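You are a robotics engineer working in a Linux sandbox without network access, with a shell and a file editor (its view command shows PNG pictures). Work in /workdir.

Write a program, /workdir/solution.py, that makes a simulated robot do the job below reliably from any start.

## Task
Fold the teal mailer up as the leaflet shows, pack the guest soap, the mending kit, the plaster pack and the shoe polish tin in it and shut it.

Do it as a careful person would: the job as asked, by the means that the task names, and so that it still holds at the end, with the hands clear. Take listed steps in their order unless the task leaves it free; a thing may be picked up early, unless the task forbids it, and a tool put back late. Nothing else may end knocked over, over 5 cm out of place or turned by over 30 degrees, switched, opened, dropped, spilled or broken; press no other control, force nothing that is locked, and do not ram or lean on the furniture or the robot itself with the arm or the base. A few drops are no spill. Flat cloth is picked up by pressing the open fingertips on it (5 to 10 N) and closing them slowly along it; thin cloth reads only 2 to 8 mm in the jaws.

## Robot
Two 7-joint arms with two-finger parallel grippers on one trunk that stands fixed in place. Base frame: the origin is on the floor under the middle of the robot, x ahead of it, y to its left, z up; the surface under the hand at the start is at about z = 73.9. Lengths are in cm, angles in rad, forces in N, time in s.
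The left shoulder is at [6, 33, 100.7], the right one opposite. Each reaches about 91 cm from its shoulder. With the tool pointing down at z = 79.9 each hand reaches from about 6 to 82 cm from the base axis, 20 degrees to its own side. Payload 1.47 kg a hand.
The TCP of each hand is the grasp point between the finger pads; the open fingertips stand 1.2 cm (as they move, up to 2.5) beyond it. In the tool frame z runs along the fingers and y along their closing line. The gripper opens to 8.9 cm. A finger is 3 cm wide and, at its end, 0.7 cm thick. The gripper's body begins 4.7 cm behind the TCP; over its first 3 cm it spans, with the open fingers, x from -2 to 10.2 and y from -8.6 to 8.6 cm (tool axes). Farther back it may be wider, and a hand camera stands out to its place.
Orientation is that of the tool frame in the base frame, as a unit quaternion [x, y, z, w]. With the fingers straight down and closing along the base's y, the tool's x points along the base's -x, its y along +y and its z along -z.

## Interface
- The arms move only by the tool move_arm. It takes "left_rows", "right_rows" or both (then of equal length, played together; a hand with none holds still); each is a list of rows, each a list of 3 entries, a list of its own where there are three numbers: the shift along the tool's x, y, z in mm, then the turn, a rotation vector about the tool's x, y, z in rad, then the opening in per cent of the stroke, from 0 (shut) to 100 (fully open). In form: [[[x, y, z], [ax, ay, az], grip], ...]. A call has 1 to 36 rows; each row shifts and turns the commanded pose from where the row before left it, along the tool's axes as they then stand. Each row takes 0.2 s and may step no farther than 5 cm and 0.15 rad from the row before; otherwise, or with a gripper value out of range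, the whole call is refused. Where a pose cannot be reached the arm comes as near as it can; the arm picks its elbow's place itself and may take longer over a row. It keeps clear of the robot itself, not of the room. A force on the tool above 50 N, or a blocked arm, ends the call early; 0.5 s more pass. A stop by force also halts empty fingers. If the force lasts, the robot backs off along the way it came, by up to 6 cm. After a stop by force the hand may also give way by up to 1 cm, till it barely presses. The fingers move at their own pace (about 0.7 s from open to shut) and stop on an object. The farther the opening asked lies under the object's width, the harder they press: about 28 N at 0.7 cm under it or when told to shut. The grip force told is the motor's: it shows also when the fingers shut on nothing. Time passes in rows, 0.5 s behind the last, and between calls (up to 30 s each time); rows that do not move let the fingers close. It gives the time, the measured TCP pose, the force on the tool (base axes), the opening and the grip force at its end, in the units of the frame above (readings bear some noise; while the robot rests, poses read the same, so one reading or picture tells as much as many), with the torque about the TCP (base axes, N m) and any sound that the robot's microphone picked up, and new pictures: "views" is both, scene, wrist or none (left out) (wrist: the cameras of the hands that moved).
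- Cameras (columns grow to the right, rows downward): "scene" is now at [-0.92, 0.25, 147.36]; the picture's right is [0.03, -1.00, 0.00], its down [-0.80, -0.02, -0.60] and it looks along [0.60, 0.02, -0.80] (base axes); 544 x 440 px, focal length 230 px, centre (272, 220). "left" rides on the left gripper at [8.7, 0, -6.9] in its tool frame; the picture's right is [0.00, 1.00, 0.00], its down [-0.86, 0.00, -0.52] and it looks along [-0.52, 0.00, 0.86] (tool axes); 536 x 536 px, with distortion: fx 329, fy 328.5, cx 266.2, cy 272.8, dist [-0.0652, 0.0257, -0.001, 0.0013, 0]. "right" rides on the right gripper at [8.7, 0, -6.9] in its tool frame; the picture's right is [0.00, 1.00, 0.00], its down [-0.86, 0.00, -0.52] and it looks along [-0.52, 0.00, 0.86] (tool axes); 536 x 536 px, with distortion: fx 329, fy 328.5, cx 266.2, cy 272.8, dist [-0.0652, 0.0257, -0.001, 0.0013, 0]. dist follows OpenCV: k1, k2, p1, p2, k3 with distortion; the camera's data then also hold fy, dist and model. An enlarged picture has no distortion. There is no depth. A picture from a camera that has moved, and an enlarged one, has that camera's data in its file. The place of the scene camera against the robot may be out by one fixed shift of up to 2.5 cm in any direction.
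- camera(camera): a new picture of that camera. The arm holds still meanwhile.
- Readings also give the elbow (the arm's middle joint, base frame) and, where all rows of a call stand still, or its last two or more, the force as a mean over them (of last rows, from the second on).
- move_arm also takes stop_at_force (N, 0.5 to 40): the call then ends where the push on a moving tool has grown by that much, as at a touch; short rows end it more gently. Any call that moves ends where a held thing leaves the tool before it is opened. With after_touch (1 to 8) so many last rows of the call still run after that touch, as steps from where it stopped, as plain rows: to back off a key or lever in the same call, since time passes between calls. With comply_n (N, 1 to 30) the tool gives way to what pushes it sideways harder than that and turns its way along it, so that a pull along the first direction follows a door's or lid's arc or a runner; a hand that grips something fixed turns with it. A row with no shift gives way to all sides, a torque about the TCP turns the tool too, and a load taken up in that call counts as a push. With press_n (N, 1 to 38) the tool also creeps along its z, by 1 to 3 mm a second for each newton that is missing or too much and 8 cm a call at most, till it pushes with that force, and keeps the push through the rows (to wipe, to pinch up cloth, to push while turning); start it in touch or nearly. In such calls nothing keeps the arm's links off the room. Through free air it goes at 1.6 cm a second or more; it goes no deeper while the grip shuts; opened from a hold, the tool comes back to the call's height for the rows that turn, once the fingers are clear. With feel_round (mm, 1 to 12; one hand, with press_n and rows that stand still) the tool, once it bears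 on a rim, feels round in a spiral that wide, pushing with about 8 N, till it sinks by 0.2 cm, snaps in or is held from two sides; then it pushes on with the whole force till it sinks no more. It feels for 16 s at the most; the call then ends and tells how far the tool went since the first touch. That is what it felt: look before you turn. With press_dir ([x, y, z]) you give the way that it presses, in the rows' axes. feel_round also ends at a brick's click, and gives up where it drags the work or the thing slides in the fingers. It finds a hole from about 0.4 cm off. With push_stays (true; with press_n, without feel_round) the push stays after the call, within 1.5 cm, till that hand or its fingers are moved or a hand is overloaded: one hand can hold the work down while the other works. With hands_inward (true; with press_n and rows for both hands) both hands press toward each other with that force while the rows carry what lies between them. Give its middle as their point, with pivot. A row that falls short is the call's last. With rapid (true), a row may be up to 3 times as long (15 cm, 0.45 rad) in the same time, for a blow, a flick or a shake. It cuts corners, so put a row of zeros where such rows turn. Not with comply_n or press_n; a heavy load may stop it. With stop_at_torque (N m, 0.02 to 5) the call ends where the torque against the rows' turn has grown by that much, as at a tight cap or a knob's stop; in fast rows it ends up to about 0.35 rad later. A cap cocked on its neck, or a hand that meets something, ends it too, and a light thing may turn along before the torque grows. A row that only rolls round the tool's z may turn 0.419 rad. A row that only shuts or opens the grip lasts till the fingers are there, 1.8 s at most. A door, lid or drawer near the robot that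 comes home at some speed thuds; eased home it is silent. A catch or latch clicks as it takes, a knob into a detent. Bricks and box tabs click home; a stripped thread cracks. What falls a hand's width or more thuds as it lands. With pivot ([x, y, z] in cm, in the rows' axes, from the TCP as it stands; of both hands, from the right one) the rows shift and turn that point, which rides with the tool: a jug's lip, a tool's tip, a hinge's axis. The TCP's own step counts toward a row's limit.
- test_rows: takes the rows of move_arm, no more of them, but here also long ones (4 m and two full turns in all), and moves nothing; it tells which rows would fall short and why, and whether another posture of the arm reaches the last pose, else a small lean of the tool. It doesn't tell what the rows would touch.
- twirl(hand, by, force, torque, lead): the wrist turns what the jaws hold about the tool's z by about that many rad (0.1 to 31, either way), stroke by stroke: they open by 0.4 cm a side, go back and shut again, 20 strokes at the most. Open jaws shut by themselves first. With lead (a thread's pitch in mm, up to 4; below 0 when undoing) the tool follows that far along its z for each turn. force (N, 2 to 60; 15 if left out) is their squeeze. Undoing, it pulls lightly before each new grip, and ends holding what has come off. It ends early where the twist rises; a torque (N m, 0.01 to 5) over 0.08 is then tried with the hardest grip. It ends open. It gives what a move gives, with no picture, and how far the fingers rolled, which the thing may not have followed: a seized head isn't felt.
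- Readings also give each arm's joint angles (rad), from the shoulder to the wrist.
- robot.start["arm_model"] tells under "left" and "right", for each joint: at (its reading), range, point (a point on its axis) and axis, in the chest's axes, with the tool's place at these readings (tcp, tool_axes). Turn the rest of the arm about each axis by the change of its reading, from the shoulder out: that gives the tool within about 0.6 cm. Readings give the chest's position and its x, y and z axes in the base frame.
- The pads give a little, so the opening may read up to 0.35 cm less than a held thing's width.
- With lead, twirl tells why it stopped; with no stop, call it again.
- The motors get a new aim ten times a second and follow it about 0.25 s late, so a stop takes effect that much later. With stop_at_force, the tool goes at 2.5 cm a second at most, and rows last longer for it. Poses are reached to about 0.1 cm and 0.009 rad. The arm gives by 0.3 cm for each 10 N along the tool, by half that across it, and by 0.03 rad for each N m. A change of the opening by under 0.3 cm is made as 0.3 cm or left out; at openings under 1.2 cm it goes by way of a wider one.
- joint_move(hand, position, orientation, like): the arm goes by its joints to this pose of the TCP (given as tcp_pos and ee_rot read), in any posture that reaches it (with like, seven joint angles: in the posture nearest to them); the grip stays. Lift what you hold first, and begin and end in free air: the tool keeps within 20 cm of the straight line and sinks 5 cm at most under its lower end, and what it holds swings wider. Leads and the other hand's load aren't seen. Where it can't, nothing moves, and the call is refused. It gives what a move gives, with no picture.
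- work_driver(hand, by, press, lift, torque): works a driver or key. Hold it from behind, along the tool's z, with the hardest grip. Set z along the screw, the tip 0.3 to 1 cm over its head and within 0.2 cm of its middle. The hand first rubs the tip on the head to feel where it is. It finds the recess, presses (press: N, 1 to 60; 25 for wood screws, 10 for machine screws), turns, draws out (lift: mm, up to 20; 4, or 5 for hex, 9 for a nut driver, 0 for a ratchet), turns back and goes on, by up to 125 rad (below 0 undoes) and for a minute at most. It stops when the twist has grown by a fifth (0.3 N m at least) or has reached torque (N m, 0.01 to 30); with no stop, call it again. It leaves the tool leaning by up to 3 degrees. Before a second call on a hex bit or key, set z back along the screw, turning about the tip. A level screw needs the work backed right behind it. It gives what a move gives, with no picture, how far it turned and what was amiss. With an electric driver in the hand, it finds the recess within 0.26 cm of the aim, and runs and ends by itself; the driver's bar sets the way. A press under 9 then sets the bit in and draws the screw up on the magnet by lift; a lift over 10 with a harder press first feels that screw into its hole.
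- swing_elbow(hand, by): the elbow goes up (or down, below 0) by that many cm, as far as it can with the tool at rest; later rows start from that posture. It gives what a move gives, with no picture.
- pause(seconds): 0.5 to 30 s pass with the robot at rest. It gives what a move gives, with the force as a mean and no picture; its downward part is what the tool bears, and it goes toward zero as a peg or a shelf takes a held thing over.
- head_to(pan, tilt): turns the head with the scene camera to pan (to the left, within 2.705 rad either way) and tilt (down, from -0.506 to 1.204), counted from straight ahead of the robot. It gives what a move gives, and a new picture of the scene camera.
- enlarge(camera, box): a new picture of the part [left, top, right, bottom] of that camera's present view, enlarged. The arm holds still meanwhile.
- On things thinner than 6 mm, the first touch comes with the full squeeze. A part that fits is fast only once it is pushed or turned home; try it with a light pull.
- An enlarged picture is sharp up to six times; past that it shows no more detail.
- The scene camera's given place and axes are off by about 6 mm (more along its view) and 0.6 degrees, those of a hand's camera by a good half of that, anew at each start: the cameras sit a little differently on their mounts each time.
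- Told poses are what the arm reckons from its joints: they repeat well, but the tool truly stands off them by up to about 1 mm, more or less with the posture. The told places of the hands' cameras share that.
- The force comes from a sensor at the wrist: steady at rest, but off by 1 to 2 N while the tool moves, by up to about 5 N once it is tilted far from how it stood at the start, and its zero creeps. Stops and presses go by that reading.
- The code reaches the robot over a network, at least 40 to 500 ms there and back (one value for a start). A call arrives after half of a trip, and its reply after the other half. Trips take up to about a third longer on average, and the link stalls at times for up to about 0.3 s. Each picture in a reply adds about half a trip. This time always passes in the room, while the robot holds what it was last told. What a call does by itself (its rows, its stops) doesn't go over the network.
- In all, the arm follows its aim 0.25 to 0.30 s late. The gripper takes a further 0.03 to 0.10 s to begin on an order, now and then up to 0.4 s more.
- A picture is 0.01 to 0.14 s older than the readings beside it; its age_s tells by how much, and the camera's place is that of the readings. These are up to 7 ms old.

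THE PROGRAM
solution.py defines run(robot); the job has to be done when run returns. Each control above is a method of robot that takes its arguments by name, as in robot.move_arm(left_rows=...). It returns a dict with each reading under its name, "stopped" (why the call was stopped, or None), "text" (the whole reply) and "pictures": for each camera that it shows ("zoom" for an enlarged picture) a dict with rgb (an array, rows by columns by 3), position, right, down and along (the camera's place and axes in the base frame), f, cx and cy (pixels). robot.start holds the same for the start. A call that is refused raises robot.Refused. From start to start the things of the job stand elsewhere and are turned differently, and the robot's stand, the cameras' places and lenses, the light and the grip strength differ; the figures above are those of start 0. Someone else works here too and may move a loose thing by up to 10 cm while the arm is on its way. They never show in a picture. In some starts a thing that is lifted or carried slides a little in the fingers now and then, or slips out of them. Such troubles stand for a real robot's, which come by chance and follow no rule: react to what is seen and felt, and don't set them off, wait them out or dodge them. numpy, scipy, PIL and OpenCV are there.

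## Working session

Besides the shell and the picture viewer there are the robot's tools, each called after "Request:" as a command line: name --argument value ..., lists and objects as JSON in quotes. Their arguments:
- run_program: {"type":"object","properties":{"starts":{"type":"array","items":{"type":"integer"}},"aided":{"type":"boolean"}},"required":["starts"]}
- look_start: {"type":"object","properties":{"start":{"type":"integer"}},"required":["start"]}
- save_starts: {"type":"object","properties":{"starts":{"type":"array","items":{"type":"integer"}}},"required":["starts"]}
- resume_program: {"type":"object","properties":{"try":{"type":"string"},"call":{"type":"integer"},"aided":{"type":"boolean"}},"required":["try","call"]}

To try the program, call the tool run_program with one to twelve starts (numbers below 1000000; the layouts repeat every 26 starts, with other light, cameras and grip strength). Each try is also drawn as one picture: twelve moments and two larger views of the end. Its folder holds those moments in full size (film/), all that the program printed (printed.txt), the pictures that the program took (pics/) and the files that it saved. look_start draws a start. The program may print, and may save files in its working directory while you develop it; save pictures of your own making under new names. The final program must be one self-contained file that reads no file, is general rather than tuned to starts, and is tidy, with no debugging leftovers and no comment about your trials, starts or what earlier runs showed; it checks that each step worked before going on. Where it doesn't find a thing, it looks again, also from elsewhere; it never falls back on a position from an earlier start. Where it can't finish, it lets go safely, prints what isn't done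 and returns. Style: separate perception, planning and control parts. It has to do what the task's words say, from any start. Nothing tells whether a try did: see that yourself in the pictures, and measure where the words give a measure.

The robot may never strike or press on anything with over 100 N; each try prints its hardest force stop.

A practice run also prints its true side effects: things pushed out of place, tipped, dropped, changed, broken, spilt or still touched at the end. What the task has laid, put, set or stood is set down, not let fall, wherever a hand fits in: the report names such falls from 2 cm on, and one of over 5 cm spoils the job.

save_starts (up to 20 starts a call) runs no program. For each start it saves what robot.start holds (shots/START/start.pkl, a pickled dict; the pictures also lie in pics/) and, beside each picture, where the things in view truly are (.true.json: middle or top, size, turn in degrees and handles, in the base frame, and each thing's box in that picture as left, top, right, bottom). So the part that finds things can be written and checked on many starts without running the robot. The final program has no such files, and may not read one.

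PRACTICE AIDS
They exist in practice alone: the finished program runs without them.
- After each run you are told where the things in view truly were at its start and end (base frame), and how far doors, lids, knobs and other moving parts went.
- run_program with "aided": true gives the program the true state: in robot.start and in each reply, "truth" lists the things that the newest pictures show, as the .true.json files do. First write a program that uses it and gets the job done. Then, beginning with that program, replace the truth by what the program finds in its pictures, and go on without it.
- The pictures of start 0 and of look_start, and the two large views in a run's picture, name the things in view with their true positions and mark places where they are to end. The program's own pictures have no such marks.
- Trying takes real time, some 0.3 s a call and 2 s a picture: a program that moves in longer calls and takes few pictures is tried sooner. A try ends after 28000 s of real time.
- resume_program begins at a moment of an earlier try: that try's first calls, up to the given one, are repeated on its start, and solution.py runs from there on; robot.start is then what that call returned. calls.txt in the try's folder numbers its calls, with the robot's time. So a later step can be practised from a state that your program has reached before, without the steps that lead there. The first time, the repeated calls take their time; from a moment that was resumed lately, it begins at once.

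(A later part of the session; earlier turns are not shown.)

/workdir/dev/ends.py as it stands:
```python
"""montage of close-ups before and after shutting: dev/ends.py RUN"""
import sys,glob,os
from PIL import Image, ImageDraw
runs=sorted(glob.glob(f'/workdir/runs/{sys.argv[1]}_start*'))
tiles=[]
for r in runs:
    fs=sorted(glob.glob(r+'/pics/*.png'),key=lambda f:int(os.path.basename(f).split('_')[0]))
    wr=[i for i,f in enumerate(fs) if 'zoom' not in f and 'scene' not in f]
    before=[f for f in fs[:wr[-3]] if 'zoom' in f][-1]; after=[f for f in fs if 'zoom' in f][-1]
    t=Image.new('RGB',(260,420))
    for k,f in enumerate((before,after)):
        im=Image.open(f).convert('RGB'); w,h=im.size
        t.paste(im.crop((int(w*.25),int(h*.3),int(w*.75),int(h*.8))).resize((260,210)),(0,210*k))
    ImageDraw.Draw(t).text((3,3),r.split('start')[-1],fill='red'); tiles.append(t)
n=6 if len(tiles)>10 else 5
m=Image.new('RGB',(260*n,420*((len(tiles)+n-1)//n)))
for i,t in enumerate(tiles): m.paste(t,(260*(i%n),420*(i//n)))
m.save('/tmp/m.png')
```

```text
truly, at the start (base frame, cm): teal mailer middle [50.1, 3.7, 73.7], turned -86.0 degrees; guest soap middle [52.0, 36.0, 74.4], turned 112.0 degrees; teal mailer inside top [50.5, 3.7, 73.8], turned -86.0 degrees; mending kit middle [61.9, 24.0, 74.4], turned 136.0 degrees; plaster pack middle [44.0, -29.6, 74.4], turned -74.0 degrees; shoe polish tin middle [64.4, -31.6, 74.4], turned -98.0 degrees; teal mailer left front ear middle [41.0, 14.7, 73.7], turned to -0.0 degrees (shut 90.0, open 0.0); teal mailer left wall top middle [49.0, 19.7, 73.7], turned to 0.0 degrees (shut 90.0, open 0.0); teal mailer left outer wall middle [49.2, 16.3, 73.7], turned to -0.0 degrees (shut 90.0, open 0.0); teal mailer left inner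 wall middle [48.8, 23.0, 73.7], turned to 0.0 degrees (shut 90.0, open 0.0); teal mailer right front ear middle [42.7, -8.5, 73.7], turned to -0.0 degrees (shut 90.0, open 0.0); teal mailer right inner wall middle [51.5, -15.6, 73.7], turned to 0.0 degrees (shut 90.0, open 0.0); teal mailer right wall top middle [51.3, -12.3, 73.7], turned to 0.0 degrees (shut 90.0, open 0.0); teal mailer right outer wall middle [51.0, -8.9, 73.7], turned to -0.0 degrees (shut 90.0, open 0.0); teal mailer front wall middle [41.7, 3.1, 73.7], turned to 0.0 degrees (shut 90.0, open 0.0); teal mailer left back ear middle [57.6, 15.9, 73.7], turned to 0.0 degrees (shut 90.0, open 0.0)
truly, at the end (base frame, cm): teal mailer middle [52.0, 0.1, 73.7], turned -92.0 degrees; mending kit middle [50.1, 4.2, 74.7], turned 87.0 degrees; teal mailer left wall top middle [52.3, 9.3, 79.8], turned to 92.0 degrees (shut 90.0, open 0.0); teal mailer right wall top middle [51.7, -9.2, 79.8], turned to 92.2 degrees (shut 90.0, open 0.0); teal mailer left outer wall middle [52.3, 9.7, 76.7], turned to 89.6 degrees (shut 90.0, open 0.0); teal mailer right outer wall middle [51.7, -9.5, 76.7], turned to 89.6 degrees (shut 90.0, open 0.0); teal mailer left inner wall middle [52.3, 9.0, 76.7], turned to 87.3 degrees (shut 90.0, open 0.0); teal mailer right inner wall middle [51.7, -8.8, 76.7], turned to 87.1 degrees (shut 90.0, open 0.0); teal mailer left lid wing middle [52.4, 8.5, 77.3], turned to 90.9 degrees (shut 90.0, open 0.0); teal mailer right lid wing middle [51.8, -8.3, 77.3], turned to 90.9 degrees (shut 90.0, open 0.0)
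truly, parts that move: teal mailer left front ear turns from 90 (shut) to 0 (open) degrees: -0 at the start, -33.7 to 172 on the way, 89.5 at the end; teal mailer left wall top turns from 90 (shut) to 0 (open) degrees: 0 at the start, 0 to 98.7 on the way, 92 at the end; teal mailer left outer wall turns from 90 (shut) to 0 (open) degrees: -0 at the start, -0 to 90.5 on the way, 89.6 at the end; teal mailer left inner wall turns from 90 (shut) to 0 (open) degrees: 0 at the start, 0 to 106.8 on the way, 87.3 at the end; teal mailer right front ear turns from 90 (shut) to 0 (open) degrees: -0 at the start, -33.7 to 171.3 on the way, 89.5 at the end; teal mailer right inner wall turns from 90 (shut) to 0 (open) degrees: 0 at the start, 0 to 110.1 on the way, 87.1 at the end; teal mailer right wall top turns from 90 (shut) to 0 (open) degrees: 0 at the start, 0 to 98.2 on the way, 92.2 at the end; teal mailer right outer wall turns from 90 (shut) to 0 (open) degrees: -0 at the start, -0 to 90.4 on the way, 89.6 at the end
The mailer is folded, packed and shut.

start 131: the program ran to its end; ended at 802 s after 332 calls; force stops 0; side effects: none; picture: runs/062_start131/film.png
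truly, at the start (base frame, cm): teal mailer middle [59.8, 0.6, 75.0], turned -113.0 degrees; guest soap middle [62.6, 37.7, 75.7], turned -55.0 degrees; teal mailer inside top [60.2, 0.5, 75.1], turned -113.0 degrees; mending kit middle [82.1, 18.9, 75.7], turned 149.0 degrees; plaster pack middle [67.3, -32.3, 75.7], turned -25.0 degrees; shoe polish tin middle [51.6, -26.3, 75.7], turned 16.0 degrees; teal mailer left front ear middle [56.6, 14.5, 75.0], turned to -0.0 degrees (shut 90.0, open 0.0); teal mailer front wall middle [52.0, 3.9, 75.0], turned to 0.0 degrees (shut 90.0, open 0.0); teal mailer right inner wall middle [52.4, -17.3, 75.0], turned to 0.0 degrees (shut 90.0, open 0.0); teal mailer right wall top middle [53.6, -14.2, 75.0], turned to 0.0 degrees (shut 90.0, open 0.0); teal mailer right front ear middle [47.7, -6.9, 75.0], turned to -0.0 degrees (shut 90.0, open 0.0); teal mailer right outer wall middle [54.9, -11.1, 75.0], turned to -0.0 degrees (shut 90.0, open 0.0); teal mailer left outer wall middle [64.6, 12.3, 75.0], turned to -0.0 degrees (shut 90.0, open 0.0); teal mailer left wall top middle [65.9, 15.4, 75.0], turned to 0.0 degrees (shut 90.0, open 0.0); teal mailer left inner wall middle [67.2, 18.5, 75.0], turned to 0.0 degrees (shut 90.0, open 0.0); teal mailer right back ear middle [63.0, -13.3, 75.0], turned to 0.0 degrees (shut 90.0, open 0.0)
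truly, at the end (base frame, cm): teal mailer middle [51.9, 0.0, 75.0], turned -93.0 degrees; mending kit middle [49.9, 4.2, 76.0], turned 86.0 degrees; teal mailer right wall top middle [51.5, -9.3, 81.1], turned to 92.8 degrees (shut 90.0, open 0.0); teal mailer left wall top middle [52.3, 9.2, 81.1], turned to 92.1 degrees (shut 90.0, open 0.0); teal mailer right outer wall middle [51.4, -9.6, 78.0], turned to 89.6 degrees (shut 90.0, open 0.0); teal mailer left outer wall middle [52.3, 9.6, 78.0], turned to 89.6 degrees (shut 90.0, open 0.0); teal mailer right inner wall middle [51.5, -8.9, 78.0], turned to 86.5 degrees (shut 90.0, open 0.0); teal mailer left inner wall middle [52.3, 8.9, 78.0], turned to 87.2 degrees (shut 90.0, open 0.0); teal mailer right lid wing middle [51.6, -8.4, 78.6], turned to 91.4 degrees (shut 90.0, open 0.0); teal mailer left lid wing middle [52.3, 8.4, 78.6], turned to 91.8 degrees (shut 90.0, open 0.0)
truly, parts that move: teal mailer left front ear turns from 90 (shut) to 0 (open) degrees: -0 at the start, -27 to 170.5 on the way, 89.5 at the end; teal mailer front wall turns from 90 (shut) to 0 (open) degrees: 0 at the start, 0 to 146.9 on the way, 89.3 at the end; teal mailer right inner wall turns from 90 (shut) to 0 (open) degrees: 0 at the start, 0 to 108.9 on the way, 86.5 at the end; teal mailer right wall top turns from 90 (shut) to 0 (open) degrees: 0 at the start, 0 to 98.4 on the way, 92.8 at the end; teal mailer right front ear turns from 90 (shut) to 0 (open) degrees: -0 at the start, -27 to 170.7 on the way, 89.5 at the end; teal mailer right outer wall turns from 90 (shut) to 0 (open) degrees: -0 at the start, -0 to 90.5 on the way, 89.6 at the end; teal mailer left outer wall turns from 90 (shut) to 0 (open) degrees: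 -0 at the start, -0 to 90.4 on the way, 89.6 at the end; teal mailer left wall top turns from 90 (shut) to 0 (open) degrees: 0 at the start, 0 to 98.1 on the way, 92.1 at the end
The mailer is folded, packed and shut.

start 132: the program ran to its end; ended at 861 s after 337 calls; force stops 0; side effects: none; picture: runs/062_start132/film.png
truly, at the start (base frame, cm): teal mailer middle [66.5, -2.9, 74.2], turned 99.0 degrees; guest soap middle [72.9, 18.5, 74.9], turned 80.0 degrees; teal mailer inside top [66.1, -3.0, 74.3], turned 99.0 degrees; mending kit middle [72.7, 34.7, 74.9], turned -115.0 degrees; plaster pack middle [64.3, -33.1, 74.9], turned -171.0 degrees; shoe polish tin middle [60.4, -40.6, 74.9], turned -49.0 degrees; teal mailer left lid wing middle [51.6, -16.0, 74.2], turned to 0.0 degrees (shut 90.0, open 0.0); teal mailer tuck flap middle [42.1, -6.7, 74.2], turned to -0.0 degrees (shut 90.0, open 0.0); teal mailer lid middle [49.9, -5.5, 74.2], turned to -0.0 degrees (shut 90.0, open 0.0); teal mailer left back ear middle [60.1, -15.7, 74.2], turned to 0.0 degrees (shut 90.0, open 0.0); teal mailer back wall middle [58.1, -4.2, 74.2], turned to -0.0 degrees (shut 90.0, open 0.0); teal mailer right lid wing middle [48.3, 5.1, 74.2], turned to 0.0 degrees (shut 90.0, open 0.0); teal mailer left wall top middle [68.9, -18.8, 74.2], turned to 0.0 degrees (shut 90.0, open 0.0); teal mailer left outer wall middle [68.4, -15.4, 74.2], turned to -0.0 degrees (shut 90.0, open 0.0); teal mailer left inner wall middle [69.5, -22.0, 74.2], turned to 0.0 degrees (shut 90.0, open 0.0)
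truly, at the end (base frame, cm): teal mailer middle [53.8, -0.3, 74.2], turned -91.0 degrees; mending kit middle [51.8, 3.8, 75.2], turned 88.0 degrees; teal mailer right wall top middle [53.7, -9.5, 80.3], turned to 92.9 degrees (shut 90.0, open 0.0); teal mailer left wall top middle [54.0, 9.0, 80.3], turned to 88.4 degrees (shut 90.0, open 0.0); teal mailer right outer wall middle [53.7, -9.9, 77.3], turned to 89.6 degrees (shut 90.0, open 0.0); teal mailer left outer wall middle [54.0, 9.3, 77.3], turned to 89.5 degrees (shut 90.0, open 0.0); teal mailer right inner wall middle [53.7, -9.2, 77.3], turned to 86.4 degrees (shut 90.0, open 0.0); teal mailer right lid wing middle [53.8, -8.7, 77.8], turned to 91.7 degrees (shut 90.0, open 0.0); teal mailer left inner wall middle [54.0, 8.6, 77.3], turned to 90.9 degrees (shut 90.0, open 0.0); teal mailer left lid wing middle [54.1, 8.1, 77.8], turned to 91.5 degrees (shut 90.0, open 0.0)
truly, parts that move: teal mailer left lid wing turns from 90 (shut) to 0 (open) degrees: 0 at the start, -0.5 to 172 on the way, 91.5 at the end; teal mailer tuck flap turns from 90 (shut) to 0 (open) degrees: -0 at the start, -0 to 112.1 on the way, 88.1 at the end; teal mailer lid turns from 90 (shut) to 0 (open) degrees: -0 at the start, -24.8 to 91.5 on the way, 91.5 at the end; teal mailer left back ear turns from 90 (shut) to 0 (open) degrees: 0 at the start, -1.1 to 162.8 on the way, 89.5 at the end; teal mailer back wall turns from 90 (shut) to 0 (open) degrees: -0 at the start, -0.3 to 91.3 on the way, 91.1 at the end; teal mailer right lid wing turns from 90 (shut) to 0 (open) degrees: 0 at the start, -5.1 to 172 on the way, 91.7 at the end; teal mailer left wall top turns from 90 (shut) to 0 (open) degrees: 0 at the start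, 0 to 97.6 on the way, 88.4 at the end; teal mailer left outer wall turns from 90 (shut) to 0 (open) degrees: -0 at the start, -0.1 to 90.4 on the way, 89.5 at the end
The mailer is folded, packed and shut.

start 133: the program ran to its end; ended at 712 s after 330 calls; force stops 0; side effects: none; picture: runs/062_start133/film.png
truly, at the start (base frame, cm): teal mailer middle [55.9, -7.3, 73.2], turned -88.0 degrees; guest soap middle [53.7, 21.1, 73.9], turned -120.0 degrees; teal mailer inside top [56.3, -7.2, 73.3], turned -88.0 degrees; mending kit middle [80.1, 25.5, 73.9], turned 43.0 degrees; plaster pack middle [51.2, -49.0, 73.9], turned 21.0 degrees; shoe polish tin middle [60.1, -41.2, 73.9], turned -43.0 degrees; teal mailer right front ear middle [48.0, -19.1, 73.2], turned to -0.0 degrees (shut 90.0, open 0.0); teal mailer right inner wall middle [56.6, -26.6, 73.2], turned to 0.0 degrees (shut 90.0, open 0.0); teal mailer right wall top middle [56.4, -23.3, 73.2], turned to 0.0 degrees (shut 90.0, open 0.0); teal mailer right outer wall middle [56.3, -19.9, 73.2], turned to -0.0 degrees (shut 90.0, open 0.0); teal mailer left front ear middle [47.2, 4.1, 73.2], turned to -0.0 degrees (shut 90.0, open 0.0); teal mailer front wall middle [47.5, -7.5, 73.2], turned to 0.0 degrees (shut 90.0, open 0.0); teal mailer left wall top middle [55.4, 8.8, 73.2], turned to 0.0 degrees (shut 90.0, open 0.0); teal mailer left inner wall middle [55.3, 12.1, 73.2], turned to 0.0 degrees (shut 90.0, open 0.0); teal mailer right back ear middle [64.6, -18.6, 73.2], turned to 0.0 degrees (shut 90.0, open 0.0); teal mailer left outer wall middle [55.5, 5.4, 73.2], turned to -0.0 degrees (shut 90.0, open 0.0)
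truly, at the end (base frame, cm): mending kit middle [49.9, 3.8, 74.2], turned -91.0 degrees; teal mailer right wall top middle [51.9, -9.5, 79.3], turned to 87.7 degrees (shut 90.0, open 0.0); teal mailer left wall top middle [52.2, 9.1, 79.3], turned to 90.3 degrees (shut 90.0, open 0.0); teal mailer right outer wall middle [51.9, -9.8, 76.3], turned to 89.5 degrees (shut 90.0, open 0.0); teal mailer left outer wall middle [52.2, 9.4, 76.3], turned to 89.5 degrees (shut 90.0, open 0.0); teal mailer right inner wall middle [51.9, -9.1, 76.3], turned to 91.7 degrees (shut 90.0, open 0.0); teal mailer right lid wing middle [52.0, -8.6, 76.8], turned to 90.6 degrees (shut 90.0, open 0.0); teal mailer left inner wall middle [52.2, 8.7, 76.3], turned to 89.0 degrees (shut 90.0, open 0.0); teal mailer left lid wing middle [52.3, 8.2, 76.8], turned to 90.4 degrees (shut 90.0, open 0.0)
truly, parts that move: teal mailer right front ear turns from 90 (shut) to 0 (open) degrees: -0 at the start, -27.9 to 172 on the way, 89.5 at the end; teal mailer right inner wall turns from 90 (shut) to 0 (open) degrees: 0 at the start, 0 to 107.8 on the way, 91.7 at the end; teal mailer right wall top turns from 90 (shut) to 0 (open) degrees: 0 at the start, 0 to 98.5 on the way, 87.7 at the end; teal mailer right outer wall turns from 90 (shut) to 0 (open) degrees: -0 at the start, -0 to 90.4 on the way, 89.5 at the end; teal mailer left front ear turns from 90 (shut) to 0 (open) degrees: -0 at the start, -27.9 to 172 on the way, 89.5 at the end; teal mailer front wall turns from 90 (shut) to 0 (open) degrees: 0 at the start, 0 to 147.2 on the way, 89.3 at the end; teal mailer left wall top turns from 90 (shut) to 0 (open) degrees: 0 at the start, 0 to 99.2 on the way, 90.3 at the end; teal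 mailer left inner wall turns from 90 (shut) to 0 (open) degrees: 0 at the start, 0 to 110 on the way, 89 at the end
The mailer is folded, packed and shut.

start 134: the program ran to its end; ended at 786 s after 351 calls; force stops 0; side effects: none; picture: runs/062_start134/film.png
truly, at the start (base frame, cm): teal mailer middle [59.0, 8.1, 73.4], turned 140.0 degrees; guest soap middle [52.4, 38.3, 74.1], turned -27.0 degrees; teal mailer inside top [58.7, 7.8, 73.5], turned 140.0 degrees; mending kit middle [75.1, 42.7, 74.1], turned -140.0 degrees; plaster pack middle [65.7, -15.0, 74.1], turned 115.0 degrees; shoe polish tin middle [57.9, -20.7, 74.1], turned 37.0 degrees; teal mailer lid middle [48.1, -4.7, 73.4], turned to -0.0 degrees (shut 90.0, open 0.0); teal mailer tuck flap middle [43.0, -10.7, 73.4], turned to -0.0 degrees (shut 90.0, open 0.0); teal mailer right lid wing middle [40.0, 2.2, 73.4], turned to 0.0 degrees (shut 90.0, open 0.0); teal mailer left lid wing middle [56.3, -11.6, 73.4], turned to 0.0 degrees (shut 90.0, open 0.0); teal mailer back wall middle [53.5, 1.6, 73.4], turned to -0.0 degrees (shut 90.0, open 0.0); teal mailer right back ear middle [44.7, 9.2, 73.4], turned to 0.0 degrees (shut 90.0, open 0.0); teal mailer right inner wall middle [44.2, 20.6, 73.4], turned to 0.0 degrees (shut 90.0, open 0.0); teal mailer left back ear middle [62.5, -5.8, 73.4], turned to 0.0 degrees (shut 90.0, open 0.0); teal mailer right wall top middle [46.7, 18.4, 73.4], turned to 0.0 degrees (shut 90.0, open 0.0); teal mailer right outer wall middle [49.3, 16.3, 73.4], turned to -0.0 degrees (shut 90.0, open 0.0)
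truly, at the end (base frame, cm): teal mailer middle [51.9, 0.1, 73.4], turned -90.0 degrees; mending kit middle [50.6, 4.1, 74.4], turned -91.0 degrees; teal mailer left wall top middle [52.0, 9.4, 79.5], turned to 92.0 degrees (shut 90.0, open 0.0); teal mailer right wall top middle [51.9, -9.1, 79.5], turned to 92.9 degrees (shut 90.0, open 0.0); teal mailer left outer wall middle [52.0, 9.7, 76.5], turned to 89.6 degrees (shut 90.0, open 0.0); teal mailer right outer wall middle [51.9, -9.5, 76.5], turned to 89.6 degrees (shut 90.0, open 0.0); teal mailer left inner wall middle [52.0, 9.0, 76.5], turned to 87.4 degrees (shut 90.0, open 0.0); teal mailer right inner wall middle [51.9, -8.7, 76.5], turned to 86.4 degrees (shut 90.0, open 0.0); teal mailer left lid wing middle [52.1, 8.6, 77.0], turned to 91.0 degrees (shut 90.0, open 0.0); teal mailer right lid wing middle [52.0, -8.3, 77.0], turned to 90.5 degrees (shut 90.0, open 0.0)
truly, parts that move: teal mailer lid turns from 90 (shut) to 0 (open) degrees: -0 at the start, -24.6 to 91.5 on the way, 91.5 at the end; teal mailer tuck flap turns from 90 (shut) to 0 (open) degrees: -0 at the start, -0 to 112.9 on the way, 88.1 at the end; teal mailer right lid wing turns from 90 (shut) to 0 (open) degrees: 0 at the start, -6 to 172 on the way, 90.5 at the end; teal mailer left lid wing turns from 90 (shut) to 0 (open) degrees: 0 at the start, -1 to 172 on the way, 91 at the end; teal mailer back wall turns from 90 (shut) to 0 (open) degrees: -0 at the start, -0.1 to 91.3 on the way, 91 at the end; teal mailer right back ear turns from 90 (shut) to 0 (open) degrees: 0 at the start, -1.2 to 160.4 on the way, 89.5 at the end; teal mailer right inner wall turns from 90 (shut) to 0 (open) degrees: 0 at the start, 0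 to 108.6 on the way, 86.4 at the end; teal mailer left back ear turns from 90 (shut) to 0 (open) degrees: 0 at the start, -1.2 to 169.7 on the way, 89.5 at the end
The mailer is folded, packed and shut.

start 135: the program ran to its end; ended at 715 s after 315 calls; force stops 0; side effects: none; picture: runs/062_start135/film.png
truly, at the start (base frame, cm): teal mailer middle [49.5, 0.8, 73.6], turned -83.0 degrees; guest soap middle [49.1, 38.0, 74.3], turned -96.0 degrees; teal mailer inside top [49.9, 0.8, 73.7], turned -83.0 degrees; mending kit middle [61.7, 39.1, 74.3], turned -28.0 degrees; plaster pack middle [46.4, -35.4, 74.3], turned 122.0 degrees; shoe polish tin middle [41.4, -20.6, 74.3], turned -130.0 degrees; teal mailer right inner wall middle [52.0, -18.4, 73.6], turned to 0.0 degrees (shut 90.0, open 0.0); teal mailer right wall top middle [51.5, -15.1, 73.6], turned to 0.0 degrees (shut 90.0, open 0.0); teal mailer right outer wall middle [51.1, -11.8, 73.6], turned to -0.0 degrees (shut 90.0, open 0.0); teal mailer right back ear middle [59.2, -9.7, 73.6], turned to 0.0 degrees (shut 90.0, open 0.0); teal mailer right lid wing middle [67.5, -7.7, 73.6], turned to 0.0 degrees (shut 90.0, open 0.0); teal mailer right front ear middle [42.7, -11.8, 73.6], turned to -0.0 degrees (shut 90.0, open 0.0); teal mailer left inner wall middle [47.1, 20.0, 73.6], turned to 0.0 degrees (shut 90.0, open 0.0); teal mailer left wall top middle [47.5, 16.7, 73.6], turned to 0.0 degrees (shut 90.0, open 0.0); teal mailer left front ear middle [39.8, 11.3, 73.6], turned to -0.0 degrees (shut 90.0, open 0.0); teal mailer left outer wall middle [48.0, 13.3, 73.6], turned to -0.0 degrees (shut 90.0, open 0.0)
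truly, at the end (base frame, cm): mending kit middle [47.3, 4.0, 74.6], turned -91.0 degrees; teal mailer left wall top middle [49.0, 9.3, 79.7], turned to 91.5 degrees (shut 90.0, open 0.0); teal mailer right wall top middle [48.8, -9.2, 79.7], turned to 92.8 degrees (shut 90.0, open 0.0); teal mailer left outer wall middle [49.0, 9.6, 76.7], turned to 89.6 degrees (shut 90.0, open 0.0); teal mailer right outer wall middle [48.8, -9.6, 76.7], turned to 89.6 degrees (shut 90.0, open 0.0); teal mailer left inner wall middle [49.0, 8.9, 76.7], turned to 87.8 degrees (shut 90.0, open 0.0); teal mailer right inner wall middle [48.8, -8.9, 76.7], turned to 86.6 degrees (shut 90.0, open 0.0); teal mailer left lid wing middle [49.1, 8.4, 77.2], turned to 90.9 degrees (shut 90.0, open 0.0); teal mailer right lid wing middle [48.9, -8.4, 77.2], turned to 91.1 degrees (shut 90.0, open 0.0)
truly, parts that move: teal mailer right inner wall turns from 90 (shut) to 0 (open) degrees: 0 at the start, 0 to 108.8 on the way, 86.6 at the end; teal mailer right wall top turns from 90 (shut) to 0 (open) degrees: 0 at the start, 0 to 98.1 on the way, 92.8 at the end; teal mailer right outer wall turns from 90 (shut) to 0 (open) degrees: -0 at the start, -0 to 90.4 on the way, 89.6 at the end; teal mailer right back ear turns from 90 (shut) to 0 (open) degrees: 0 at the start, -1 to 162 on the way, 89.5 at the end; teal mailer right lid wing turns from 90 (shut) to 0 (open) degrees: 0 at the start, -6 to 172 on the way, 91.1 at the end; teal mailer right front ear turns from 90 (shut) to 0 (open) degrees: -0 at the start, -29.4 to 172 on the way, 89.5 at the end; teal mailer left inner wall turns from 90 (shut) to 0 (open) degrees: 0 at the start, 0 to 109.8 on the way, 87.8 at the end;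 teal mailer left wall top turns from 90 (shut) to 0 (open) degrees: 0 at the start, 0 to 93.7 on the way, 91.5 at the end
The mailer is folded, packed and shut.
```

```bash
cd /workdir; python3 dev/ends.py 062 ; ls runs/062_start128 runs/062_start128/pics; cut -c1-220 runs/062_start128/calls.txt | sed -n 25,70p
```

```text
runs/062_start128:
calls.txt
film
film.png
pics
printed.txt
solution.py

runs/062_start128/pics:
000_left.json
000_left.png
000_right.json
000_right.png
000_scene.json
000_scene.png
005_scene.json
005_scene.png
012_left.json
012_left.png
015_left.json
015_left.png
019_right.json
019_right.png
022_right.json
022_right.png
027_zoom.json
027_zoom.png
028_zoom.json
028_zoom.png
029_zoom.json
029_zoom.png
031_scene.json
031_scene.png
033_left.json
033_left.png
045_zoom.json
045_zoom.png
055_zoom.json
055_zoom.png
073_zoom.json
073_zoom.png
074_scene.json
074_scene.png
075_zoom.json
075_zoom.png
076_zoom.json
076_zoom.png
077_scene.json
077_scene.png
078_zoom.json
078_zoom.png
079_zoom.json
079_zoom.png
080_scene.json
080_scene.png
081_zoom.json
081_zoom.png
082_zoom.json
082_zoom.png
083_scene.json
083_scene.png
084_zoom.json
084_zoom.png
25 61.1 s camera
26 63.1 s move_arm
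27 65.8 s move_arm
28 67.4 s move_arm
29 69.7 s move_arm
30 71.2 s move_arm
31 73.0 s move_arm
32 74.3 s move_arm
33 76.2 s move_arm
34 76.6 s enlarge
35 81.5 s move_arm
36 83.4 s move_arm
37 84.5 s move_arm
38 86.5 s move_arm
39 87.6 s move_arm
40 88.7 s move_arm
41 89.8 s move_arm
42 90.2 s enlarge
43 98.7 s move_arm
44 106.8 s move_arm
45 112.4 s move_arm
46 114.5 s move_arm
47 115.9 s move_arm
48 117.5 s move_arm
49 120.2 s move_arm
50 121.5 s move_arm
51 123.8 s move_arm
52 127.6 s move_arm
53 129.3 s joint_move
54 131.3 s joint_move
55 131.7 s enlarge
56 132.5 s camera
57 133.1 s enlarge
58 133.8 s enlarge
59 134.6 s camera
60 135.3 s enlarge
61 136.1 s enlarge
62 136.8 s camera
63 137.5 s enlarge
64 138.3 s enlarge
65 139.1 s camera
66 139.7 s enlargeTraceback (most recent call last):
  File "/workdir/dev/ends.py", line 9, in <module>
    before=[f for f in fs[:wr[-3]] if 'zoom' in f][-1]; after=[f for f in fs if 'zoom' in f][-1]
           ~~~~~~~~~~~~~~~~~~~~~~~~~~~~~~~~~~~~~~~^^^^
IndexError: list index out of range
```

View /tmp/m.png

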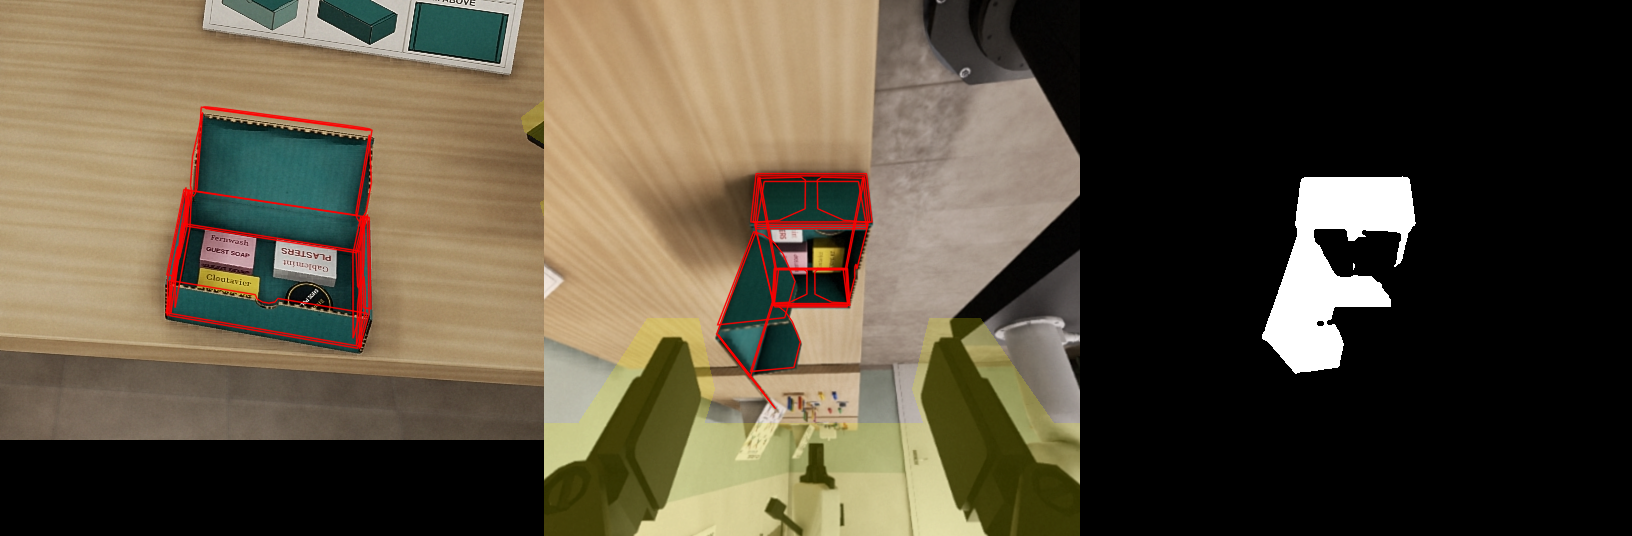

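View /workdir/runs/062_start128/film.png

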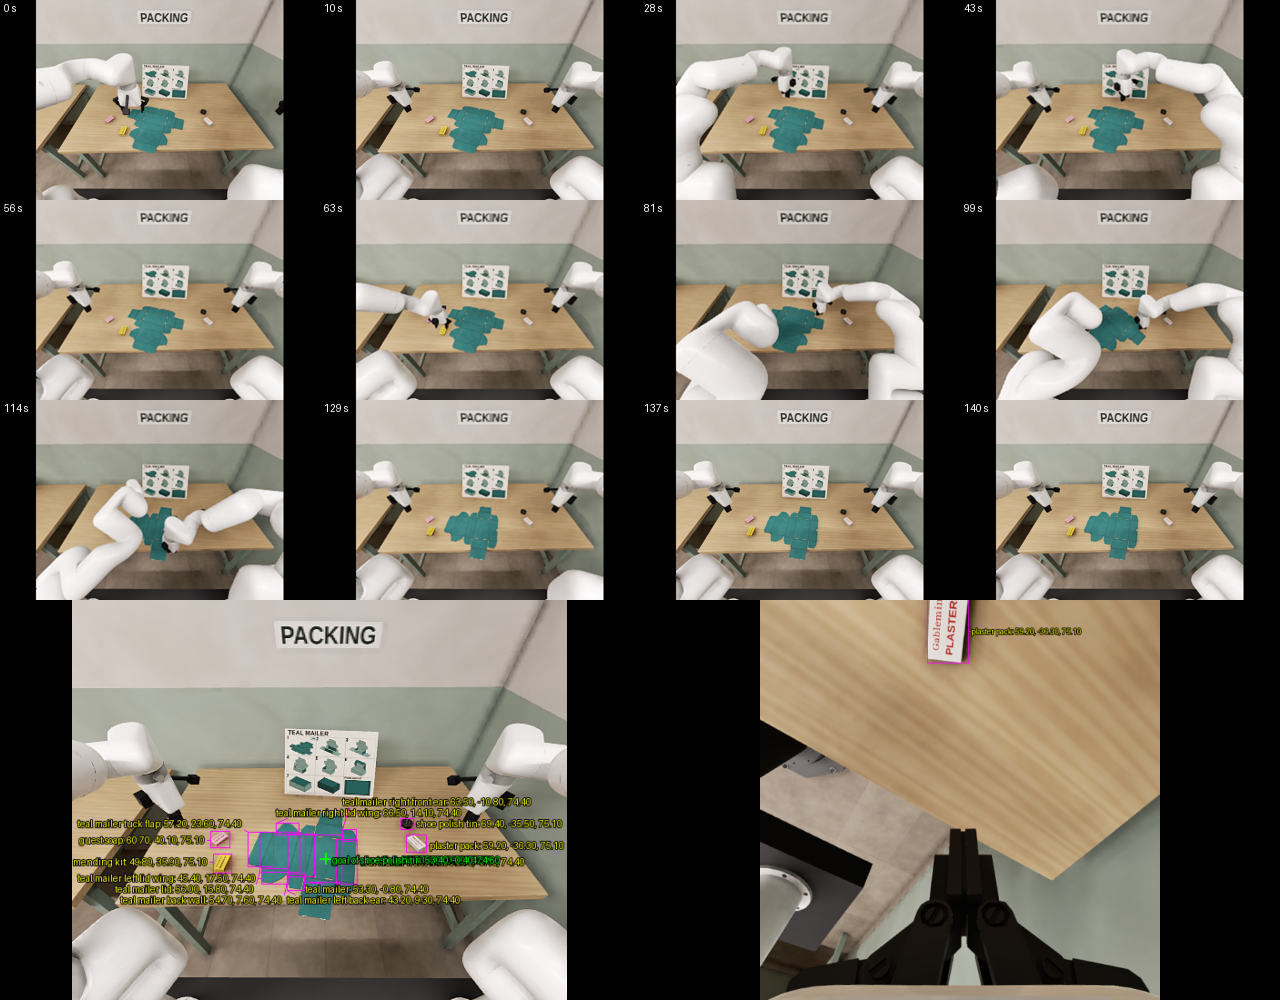

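```bash
cd /workdir && cat dev/ends.py; cat src/40_control.py; grep -n "def spot_mailer" -A32 src/20_perception.py
```

```text
"""montage of close-ups before and after shutting: dev/ends.py RUN"""
import sys,glob,os
from PIL import Image, ImageDraw
runs=sorted(glob.glob(f'/workdir/runs/{sys.argv[1]}_start*'))
tiles=[]
for r in runs:
    fs=sorted(glob.glob(r+'/pics/*.png'),key=lambda f:int(os.path.basename(f).split('_')[0]))
    wr=[i for i,f in enumerate(fs) if 'zoom' not in f and 'scene' not in f]
    before=[f for f in fs[:wr[-3]] if 'zoom' in f][-1]; after=[f for f in fs if 'zoom' in f][-1]
    t=Image.new('RGB',(260,420))
    for k,f in enumerate((before,after)):
        im=Image.open(f).convert('RGB'); w,h=im.size
        t.paste(im.crop((int(w*.25),int(h*.3),int(w*.75),int(h*.8))).resize((260,210)),(0,210*k))
    ImageDraw.Draw(t).text((3,3),r.split('start')[-1],fill='red'); tiles.append(t)
n=6 if len(tiles)>10 else 5
m=Image.new('RGB',(260*n,420*((len(tiles)+n-1)//n)))
for i,t in enumerate(tiles): m.paste(t,(260*(i%n),420*(i//n)))
m.save('/tmp/m.png')


# ======================================================================================================
# Control: moving the hands, taking pictures and the steps of the job
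# ======================================================================================================

STROKE = 8.88
FAST, STEADY, SLOW = 4.0, 1.2, 0.5


class Setback(Exception):
    """A step did not go as planned."""


class OutOfReach(Setback):
    """An arm has fallen short of a pose."""


class Arms:
    """Plays lists of poses on one hand or both and keeps track of what was commanded."""

    def __init__(self, robot):
        self.robot = robot
        self.reply = robot.start
        self.pose = {hand: self.measured(hand) for hand in HAND}
        self.heard = ""

    def measured(self, hand):
        name = HAND[hand]
        rot = Rotation.from_quat(self.reply[name + "_ee_rot"]).as_matrix()
        width = float(np.clip(self.reply[name + "_gripper_width"], 0, STROKE))
        return Pose(vec(*self.reply[name + "_tcp_pos"]) + rot[:, 2] * finger_reach(width), rot, width)

    def elbow(self, hand):
        return vec(*self.reply[HAND[hand] + "_elbow"])

    def force(self, hand):
        return vec(*self.reply[HAND[hand] + "_force"])

    def joints(self, hand):
        return vec(*self.reply[HAND[hand] + "_joint angles"])

    def holds(self, hand):
        """Whether something keeps the jaws from closing as far as they were told."""
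        return 0.12 < self.measured(hand).width - self.pose[hand].width < 1.4

    def go(self, hand, *poses, pace=FAST, **options):
        return self.together({hand: poses}, pace=pace, **options)

    def together(self, paths, pace=FAST, carrying=False, **options):
        """Goes through the poses at up to `pace` cm a row. True if a touch that was asked for ended it."""
        steps = self._steps(paths, pace)
        while steps:
            for hand in paths:
                self._keep_elbow_in(hand)
            rows, wanted = {hand: [] for hand in steps[0]}, dict(self.pose)
            for step in steps[:36]:
                for hand, pose in step.items():
                    rows[hand].append(self._row(self.pose[hand], pose))
                    self.pose[hand] = pose
            text = self._call(self.robot.move_arm, **{HAND[hand] + "_rows": rows[hand] for hand in rows}, **options)
            if not self.reply["stopped"] and "out of reach" not in text:
                steps = steps[36:]
                continue
            for hand, name in HAND.items():
                if self.reply["stopped"] or f"{name} hand out of reach" in text:
                    self._take_measured(hand)
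            if "as much as was asked" in text:
                return True
            done = min(36, len(steps))
            slack = [hand for hand in HAND if f"({HAND[hand]} hand): the held thing left the tool" in text]
            if "left the tool" in text and (not carrying or all(map(self.holds, slack or paths))):
                # Card that gives way between the jaws reads as a lost grip: go on from where the call ended.
                done = min([done, *map(int, re.findall(r"stopped in row (\d+)", text))]) - 1
            elif self.reply["stopped"]:
                raise Setback(self.reply["stopped"])
            elif any(np.linalg.norm(pose.tip - self.pose[hand].tip) > 1 + pace
                     for hand, pose in steps[done - 1].items()):
                raise OutOfReach("a pose is out of reach")
            steps = [{**wanted, **step} for step in steps[done:]]
            steps[:1] = steps and self._steps({hand: [pose] for hand, pose in steps[0].items()}, pace)
        return False

    def _keep_elbow_in(self, hand):
        """The arm knows nothing of the walls beside the table."""
        elbow = self.elbow(hand)
        outward = unit(np.cross(UP, wrist_joint(self.pose[hand], elbow) - SHOULDER[hand])) * hand
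        if (elbow - SHOULDER[hand]) @ outward > 15 and hand * elbow[1] > 52:
            with suppress(Setback):
                self._call(self.robot.swing_elbow, hand=HAND[hand], by=8)

    def go_by_joints(self, hand, pose, posture):
        with suppress(Setback):
            self._call(self.robot.joint_move, hand=HAND[hand], position=pose.tcp.tolist(), like=posture,
                       orientation=Rotation.from_matrix(pose.rot).as_quat().tolist())
            self._take_measured(hand)

    def press(self, hand, newtons):
        """Bears straight down with this force until the hand is moved again."""
        pose = self.pose[hand]
        rows = {HAND[hand] + "_rows": [self._row(pose, pose)] * 8}
        self._call(self.robot.move_arm, **rows, press_n=newtons, press_dir=(-pose.rot[2]).tolist(), push_stays=True)
        self._take_measured(hand)

    def ease_off(self, hand):
        """Ends a press, which has left the commanded pose below the true one."""
        self.go(hand, self.pose[hand].shifted(UP * 4.5), pace=STEADY)
        self._take_measured(hand)

    def _call(self, control, **arguments):
        try:
            self.reply = control(**arguments)
        except self.robot.Refused as refusal:
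            for hand in HAND:
                self._take_measured(hand)
            raise Setback(str(refusal)) from refusal
        self.heard += self.reply["text"]
        return self.reply["text"]

    def _take_measured(self, hand):
        now, width = self.measured(hand), self.pose[hand].width
        self.pose[hand] = Pose(now.tcp + now.rot[:, 2] * finger_reach(width), now.rot, width)

    def _steps(self, paths, pace):
        steps, last = [], dict(self.pose)
        for index in range(max(map(len, paths.values()))):
            goal = {hand: path[min(index, len(path) - 1)] for hand, path in paths.items()}
            aims = {hand: (lean_and_heading(last[hand], hand), lean_and_heading(goal[hand], hand)) for hand in goal}
            count = 1
            for hand, (start, end) in aims.items():
                swing = np.hypot(*(end - start)[:2]) + abs(end[2] - start[2])
                way = np.linalg.norm(goal[hand].tip - last[hand].tip)
                count = max(count, int(np.ceil(max(way / pace, swing / 8.2) - 1e-6)))
            for part in np.arange(1, count + 1) / count:
                steps.append({hand: Pose(last[hand].tip + part * (goal[hand].tip - last[hand].tip),
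                                         attitude(*(start + part * (end - start))),
                                         last[hand].width + part * (goal[hand].width - last[hand].width))
                              for hand, (start, end) in aims.items()})
            last.update(goal)
        return steps

    @staticmethod
    def _row(start, end):
        shift = start.rot.T @ (end.tcp - start.tcp) * 10
        twist = Rotation.from_matrix(start.rot.T @ end.rot).as_rotvec()
        return [shift.tolist(), twist.tolist(), float(np.clip(end.width / STROKE * 100, 0, 100))]


class Eyes:
    """Takes pictures, corrected by what is known of how each camera sits and what tone it gives the wood."""

    def __init__(self, robot, arms):
        self.robot = robot
        self.arms = arms
        self.errors = {camera: np.zeros(6) for camera in CAMERA_PLAY}
        self.wood = {}
        self.whole_scene = None

    def scene(self):
        self.whole_scene = self._view("scene", self.robot.camera(camera="scene")["pictures"]["scene"])
        return self.whole_scene

    def wrist(self, hand):
        return self._view(HAND[hand], self.robot.camera(camera=HAND[hand])["pictures"][HAND[hand]])

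    def close_up(self, point, half):
        """The scene enlarged, so that it shows `half` cm above and below the point."""
        size = vec(*self.whole_scene.rgb.shape[1::-1])
        reach = size * min(0.5, half * self.whole_scene.scale(point) / size[1])
        middle = np.clip(self.whole_scene.project(point), reach, size - reach)
        box = np.round(np.r_[middle - reach, middle + reach]).astype(int).tolist()
        return self._view("scene", self.robot.enlarge(camera="scene", box=box)["pictures"]["zoom"])

    def turn_head(self, pan, tilt):
        self.robot.head_to(pan=np.radians(pan), tilt=np.radians(tilt))

    def _view(self, camera, picture):
        hands, elbows = ({hand: reading(hand) for hand in HAND} for reading in (self.arms.measured, self.arms.elbow))
        return View.of(camera, picture, hands, elbows).corrected(self.errors[camera])
149:def spot_mailer(view, last, radius, swing):
150-    """A first idea of where the mailer is, from trying its shape at every place and turn this near to the last."""
151-    plan = Plan(last.site.origin, 80, 1.0)
152-    teal, near = teal_in(plan.picture(view)).astype(np.float32), apart(plan.points(), plan.middle) < radius
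153-    best = (-np.inf, None)
154-    for yaw in last.site.yaw + np.arange(-swing, swing, 6):
155-        rays = [face - view.position for face in Mailer(Site(plan.middle, yaw), last.folds).faces(view.position)]
156-        drop = (plan.middle - view.position)[2]
157-        shadow = replace(plan, half=45).cover([view.position + ray * drop / ray[:, 2:] for ray in rays])
158-        pattern = (2.0 * shadow - (depth_in(~shadow) < 4)).astype(np.float32)
159-        overlap = cv2.filter2D(teal, -1, pattern, borderType=cv2.BORDER_CONSTANT)
160-        score = np.where(near, overlap, -np.inf) - 0.4 * shadow.sum()
161-        if score.max() > best[0]:
162-            best = score.max(), Site(plan.points()[np.unravel_index(score.argmax(), score.shape)], yaw)
163-    return replace(last, site=best[1])
164-
165-
166-def tempered(gaps, slack):
167-    """Gaps for a least-squares fit, in which those well over the slack count for little."""
168-    return np.sign(gaps) * slack * np.sqrt(np.log1p((gaps / slack) ** 2))
169-
170-
171-def settle(misfits, start):
172-    return start + least_squares(lambda x: misfits(start + x), np.zeros(len(start)), ftol=1e-4, max_nfev=30).x
173-
174-
175-def fit_mailer(views, guess, creases=()):
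176-    """Fits place, turn and the named creases to the views; also gives how well they then match."""
177-    outlines = [(Outline(view, guess), view) for view in views]
178-
179-    def build(values):
180-        angles = {name: np.clip(guess.folds.get(name, 0) + 8 * change, -25, 110)
181-                  for name, change in zip(creases, values[3:])}
```

```bash
cd /workdir && sed -n 1,135p src/30_planning.py
```

```text
# ======================================================================================================
# Planning: where the mailer, the goods and the hands are to go
# ======================================================================================================

FULL_STRETCH = 62.5


def rest_pose(hand, bench=None):
    """Out of the way and out of the scene camera's sight of the work."""
    bearing = 14 * hand + (0.8 * bearing_of(bench.origin) if bench else 0)
    return Pose(SHOULDER[hand] + turn(UP, bearing) @ vec(46, 0, -5), attitude(0, 0, bearing - 50 * hand))


def easy_posture(hand, pose):
    """Rough joint angles (rad) for an upright tool, with the elbow up and no joint near its stop."""
    bearing = bearing_of(pose.tip - SHOULDER[hand])
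    roll = lean_and_heading(pose, hand)[2] - bearing
    return [np.radians(-hand * bearing) - 0.85, -0.05, 0.9, 2.0, 0.0, 1.1, np.radians(hand * roll)]


# With the wrist close before the chest, only this posture keeps the elbow away from the head.
ELBOW_FORWARD = [0.2, 0.45, 0.75, 2.5, -1.8, 0.9, 2.5]


def overlook(point, hand, roll):
    """The hand high over a point, or as near as it gets, and rolled so far from the line of its arm."""
    out = (point - SHOULDER[hand]) * (1, 1, 0)
    rot = attitude(0, 0, bearing_of(out) + roll)
    short = np.linalg.norm(out) - np.clip(np.linalg.norm(out), 32, 60)
    return Pose(point - unit(out) * short + rot[:, 0] * 4 + UP * 27, rot)


def work_bench(edge):
    """Where the mailer is folded: square before the robot if the table allows it, else as near as both arms reach."""
    wished = vec(np.clip(14 - edge.local(np.zeros(3))[0] / np.cos(np.radians(edge.yaw)), 49, 52), 0, 0)
    sites = (Site(vec(x, y, edge.origin[2]), 0.25 * y) for x in range(49, 55) for y in range(-18, 19))
    return min(sites, key=lambda site: apart(site.origin, wished) + 0.5 * abs(site.origin[0] - wished[0])
               + 5 * max(0, 7 - edge.local(site.origin)[0]))


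def brink(edge, bench):
    """Where the flat blank lies with its front wall over the table's edge, so that a finger gets under it."""
    return Site(edge.point(7.0, edge.local(bench.origin)[1], 0), edge.yaw)


# ---- Sliding the flat blank: a shut fingertip stands in each of two opposite notches of its outline ----

def _notch_pairs():
    for side in (LEFT, RIGHT):
        by_front_ear = (-5.55, -14.05 * side), (-1, 0), (0, -side)
        by_back_ear = (5.55, 14.05 * side), (1, 0), (0, side)
        by_wing = (21.25, 8.4 * side), (0.95, 0.32 * side), (0, side)
        for opposite in (by_back_ear, by_wing):
            yield {LEFT: by_front_ear, RIGHT: opposite}
            yield {LEFT: opposite, RIGHT: by_front_ear}


def in_notch(site, notch, hand, play=0.15):
    corner, normals = site.point(*notch[0], 0), np.array([site.direction(*normal, 0) for normal in notch[1:]])
    out = (corner - SHOULDER[hand])[:2]
    lean = np.interp(np.linalg.norm(out), (32, 41, 61, 68), (8, 0, 0, -11))
    rot = attitude(*unit(out) * lean, bearing_of(out) + 90 * hand)
    fingertip = SHUT_TIP[:4] @ rot.T
    off = np.linalg.solve(normals[:, :2], play - np.min(fingertip @ normals.T, axis=0))
    return Pose(corner + vec(*off, -0.08 - fingertip[:, 2].min()), rot)


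def _slide(site, goal, edge, notches):
    """The places through which the fingertips in these notches can take the blank toward the goal."""
    swing, start, end = wrap(goal.yaw - site.yaw), site.point(4, 0, 0), goal.point(4, 0, 0)
    overhang = min(-10, edge.local(np.vstack(Mailer(site, {}).faces()))[:, 0].min())
    course = []
    for part in np.linspace(0, 1, int(max(abs(swing) / 4, apart(start, end) / 1.5)) + 2):
        yaw = site.yaw + swing * part
        place = Site(Site(start + (end - start) * part, yaw).point(-4, 0, 0), yaw)
        tips = [in_notch(place, notches[hand], hand).tip for hand in HAND]
        inward = max(0, -0.8 - edge.local(tips)[:, 0].min(),
                     overhang - edge.local(np.vstack(Mailer(place, {}).faces()))[:, 0].min())
        place = Site(place.origin + edge.direction(inward, 0, 0), yaw)
        in_reach = all(25 < stretch(in_notch(place, notches[hand], hand), hand) < FULL_STRETCH + 1 for hand in HAND)
        if not in_reach or abs(bearing_of(tips[0] - tips[1]) - 90) > 62 or (inward > 0.01 and not course):
            break
        course.append(place)
    return course


def next_slide(site, goal, edge):
    """The pair of notches that takes the blank farthest, with its course."""
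    slides = [(notches, _slide(site, goal, edge, notches)) for notches in _notch_pairs()]
    return max(slides, key=lambda slide: (len(slide[1]), -sum(notch[0][0] for notch in slide[0].values())))


def lies_at(site, goal):
    u, v, _ = goal.local(site.origin)
    return -2.0 < u < 1.5 and abs(v) < 3.5 and abs(wrap(site.yaw - goal.yaw)) < 6


def stays(site, seen):
    return apart(site.origin, seen.origin) < 1.5 and abs(wrap(site.yaw - seen.yaw)) < 6


def ground_needed(site, edge, bench):
    """Outlines of what the blank and the fingers pass over, from here to the edge and on to the bench."""
    goal, places = brink(edge, bench), [site]
    for _ in range(4):
        if not lies_at(places[-1], goal):
            places += next_slide(places[-1], goal, edge)[1]
    by_notches = _both_halves([(-9, 17.5), (9, 17.5), (9, 12), (25, 12)])
    by_flaps = _both_halves([(-12, 15), (-5, 28), (4, 28), (16, 16)])
    outlines = [face for place in places + [goal] for face in Mailer(place, {}).faces()]
    outlines += [[place.point(u, v, 0) for u, v in by_notches] for place in places[1:]]
    return outlines + [[bench.point(u, v, 0) for u, v in by_flaps]]


# ---- The goods ----

def distances_to(outlines, plan):
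    return depth_in(~plan.cover(outlines)) * plan.cell


def in_the_way(place, outlines):
    distances = distances_to(outlines, Plan(place.origin, 8, 0.5))
    return distances[16, 16] < 6.0


def spare_place(room, edge, outlines, others, hand, near):
    """The nearest roomy spot within easy reach of the hand that is clear of these outlines and other goods."""
    points = room.plan.points()
    reach = apart(points, SHOULDER[hand])
    slack = np.min([room.clearance - 6.5, edge.local(points)[..., 0] - 6, distances_to(outlines, room.plan) - 8,
                    reach - 31, 61 - reach, *(apart(points, other.origin) - 11.5 for other in others)], axis=0)
    cost = apart(points, near) + 30 * np.maximum(-slack, 0)
    best = np.unravel_index(cost.argmin(), cost.shape)
```

```bash
cd /workdir && sed -i 's/^    before=\[f for f in fs\[:wr\[-3\]\] if .zoom. in f\]\[-1\]/    before=([fs[0]]+[f for f in fs[:wr[-3]] if "zoom" in f])[-1]/' dev/ends.py && python3 dev/ends.py 062 && cp /tmp/m.png /tmp/ends062.png; python3 dev/build.py dev last=1; cat dev/t; cat dev/build.py | head -60
```

```text
2190 lines
#!/bin/bash
# dev/t RUN steps [field] : compact trace
/workdir/dev/tr.sh "$@" | sed -E 's/ s[0-9]+ (move|join|fit)/ /; s/ t[0-9]+ / /; s/F-?[01],-?[01],-?[01]w/w/g; s/:1([0-9]{3})/:\1/; s/ [lr](BE|FE|OUT|IN|TOP)=(8[7-9]|9[0-2])//g; s/ [lr]w0.00//g; s/the commanded.*//' | cut -c1-170
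"""python3 dev/build.py final | dev [last=N] [from=RUNDIR:STEP] [ex=file]"""
import sys,glob,pickle,zlib,base64,py_compile
o=dict(a.split('=') for a in sys.argv[2:]); s=''.join(open(f).read() for f in sorted(glob.glob('/workdir/src/*.py')))
if sys.argv[1]=='dev':
    s+=open('/workdir/dev/devlib.py').read()
    if 'last' in o: s+=f"LAST = {o['last']}\n"
    if 'from' in o:
        d,k=o['from'].split(':'); st=pickle.load(open(f'/workdir/runs/{d}/dev.pkl','rb'))[0][int(k)]
        s+=f"RESUME = {base64.b64encode(zlib.compress(pickle.dumps(st)))!r}\n"; print('resume',d,'call',st[1])
    if 'ex' in o: s+=open(o['ex']).read()
open('/workdir/solution.py','w').write(s); py_compile.compile('/workdir/solution.py',doraise=True); print(s.count('\n'),'lines')
```

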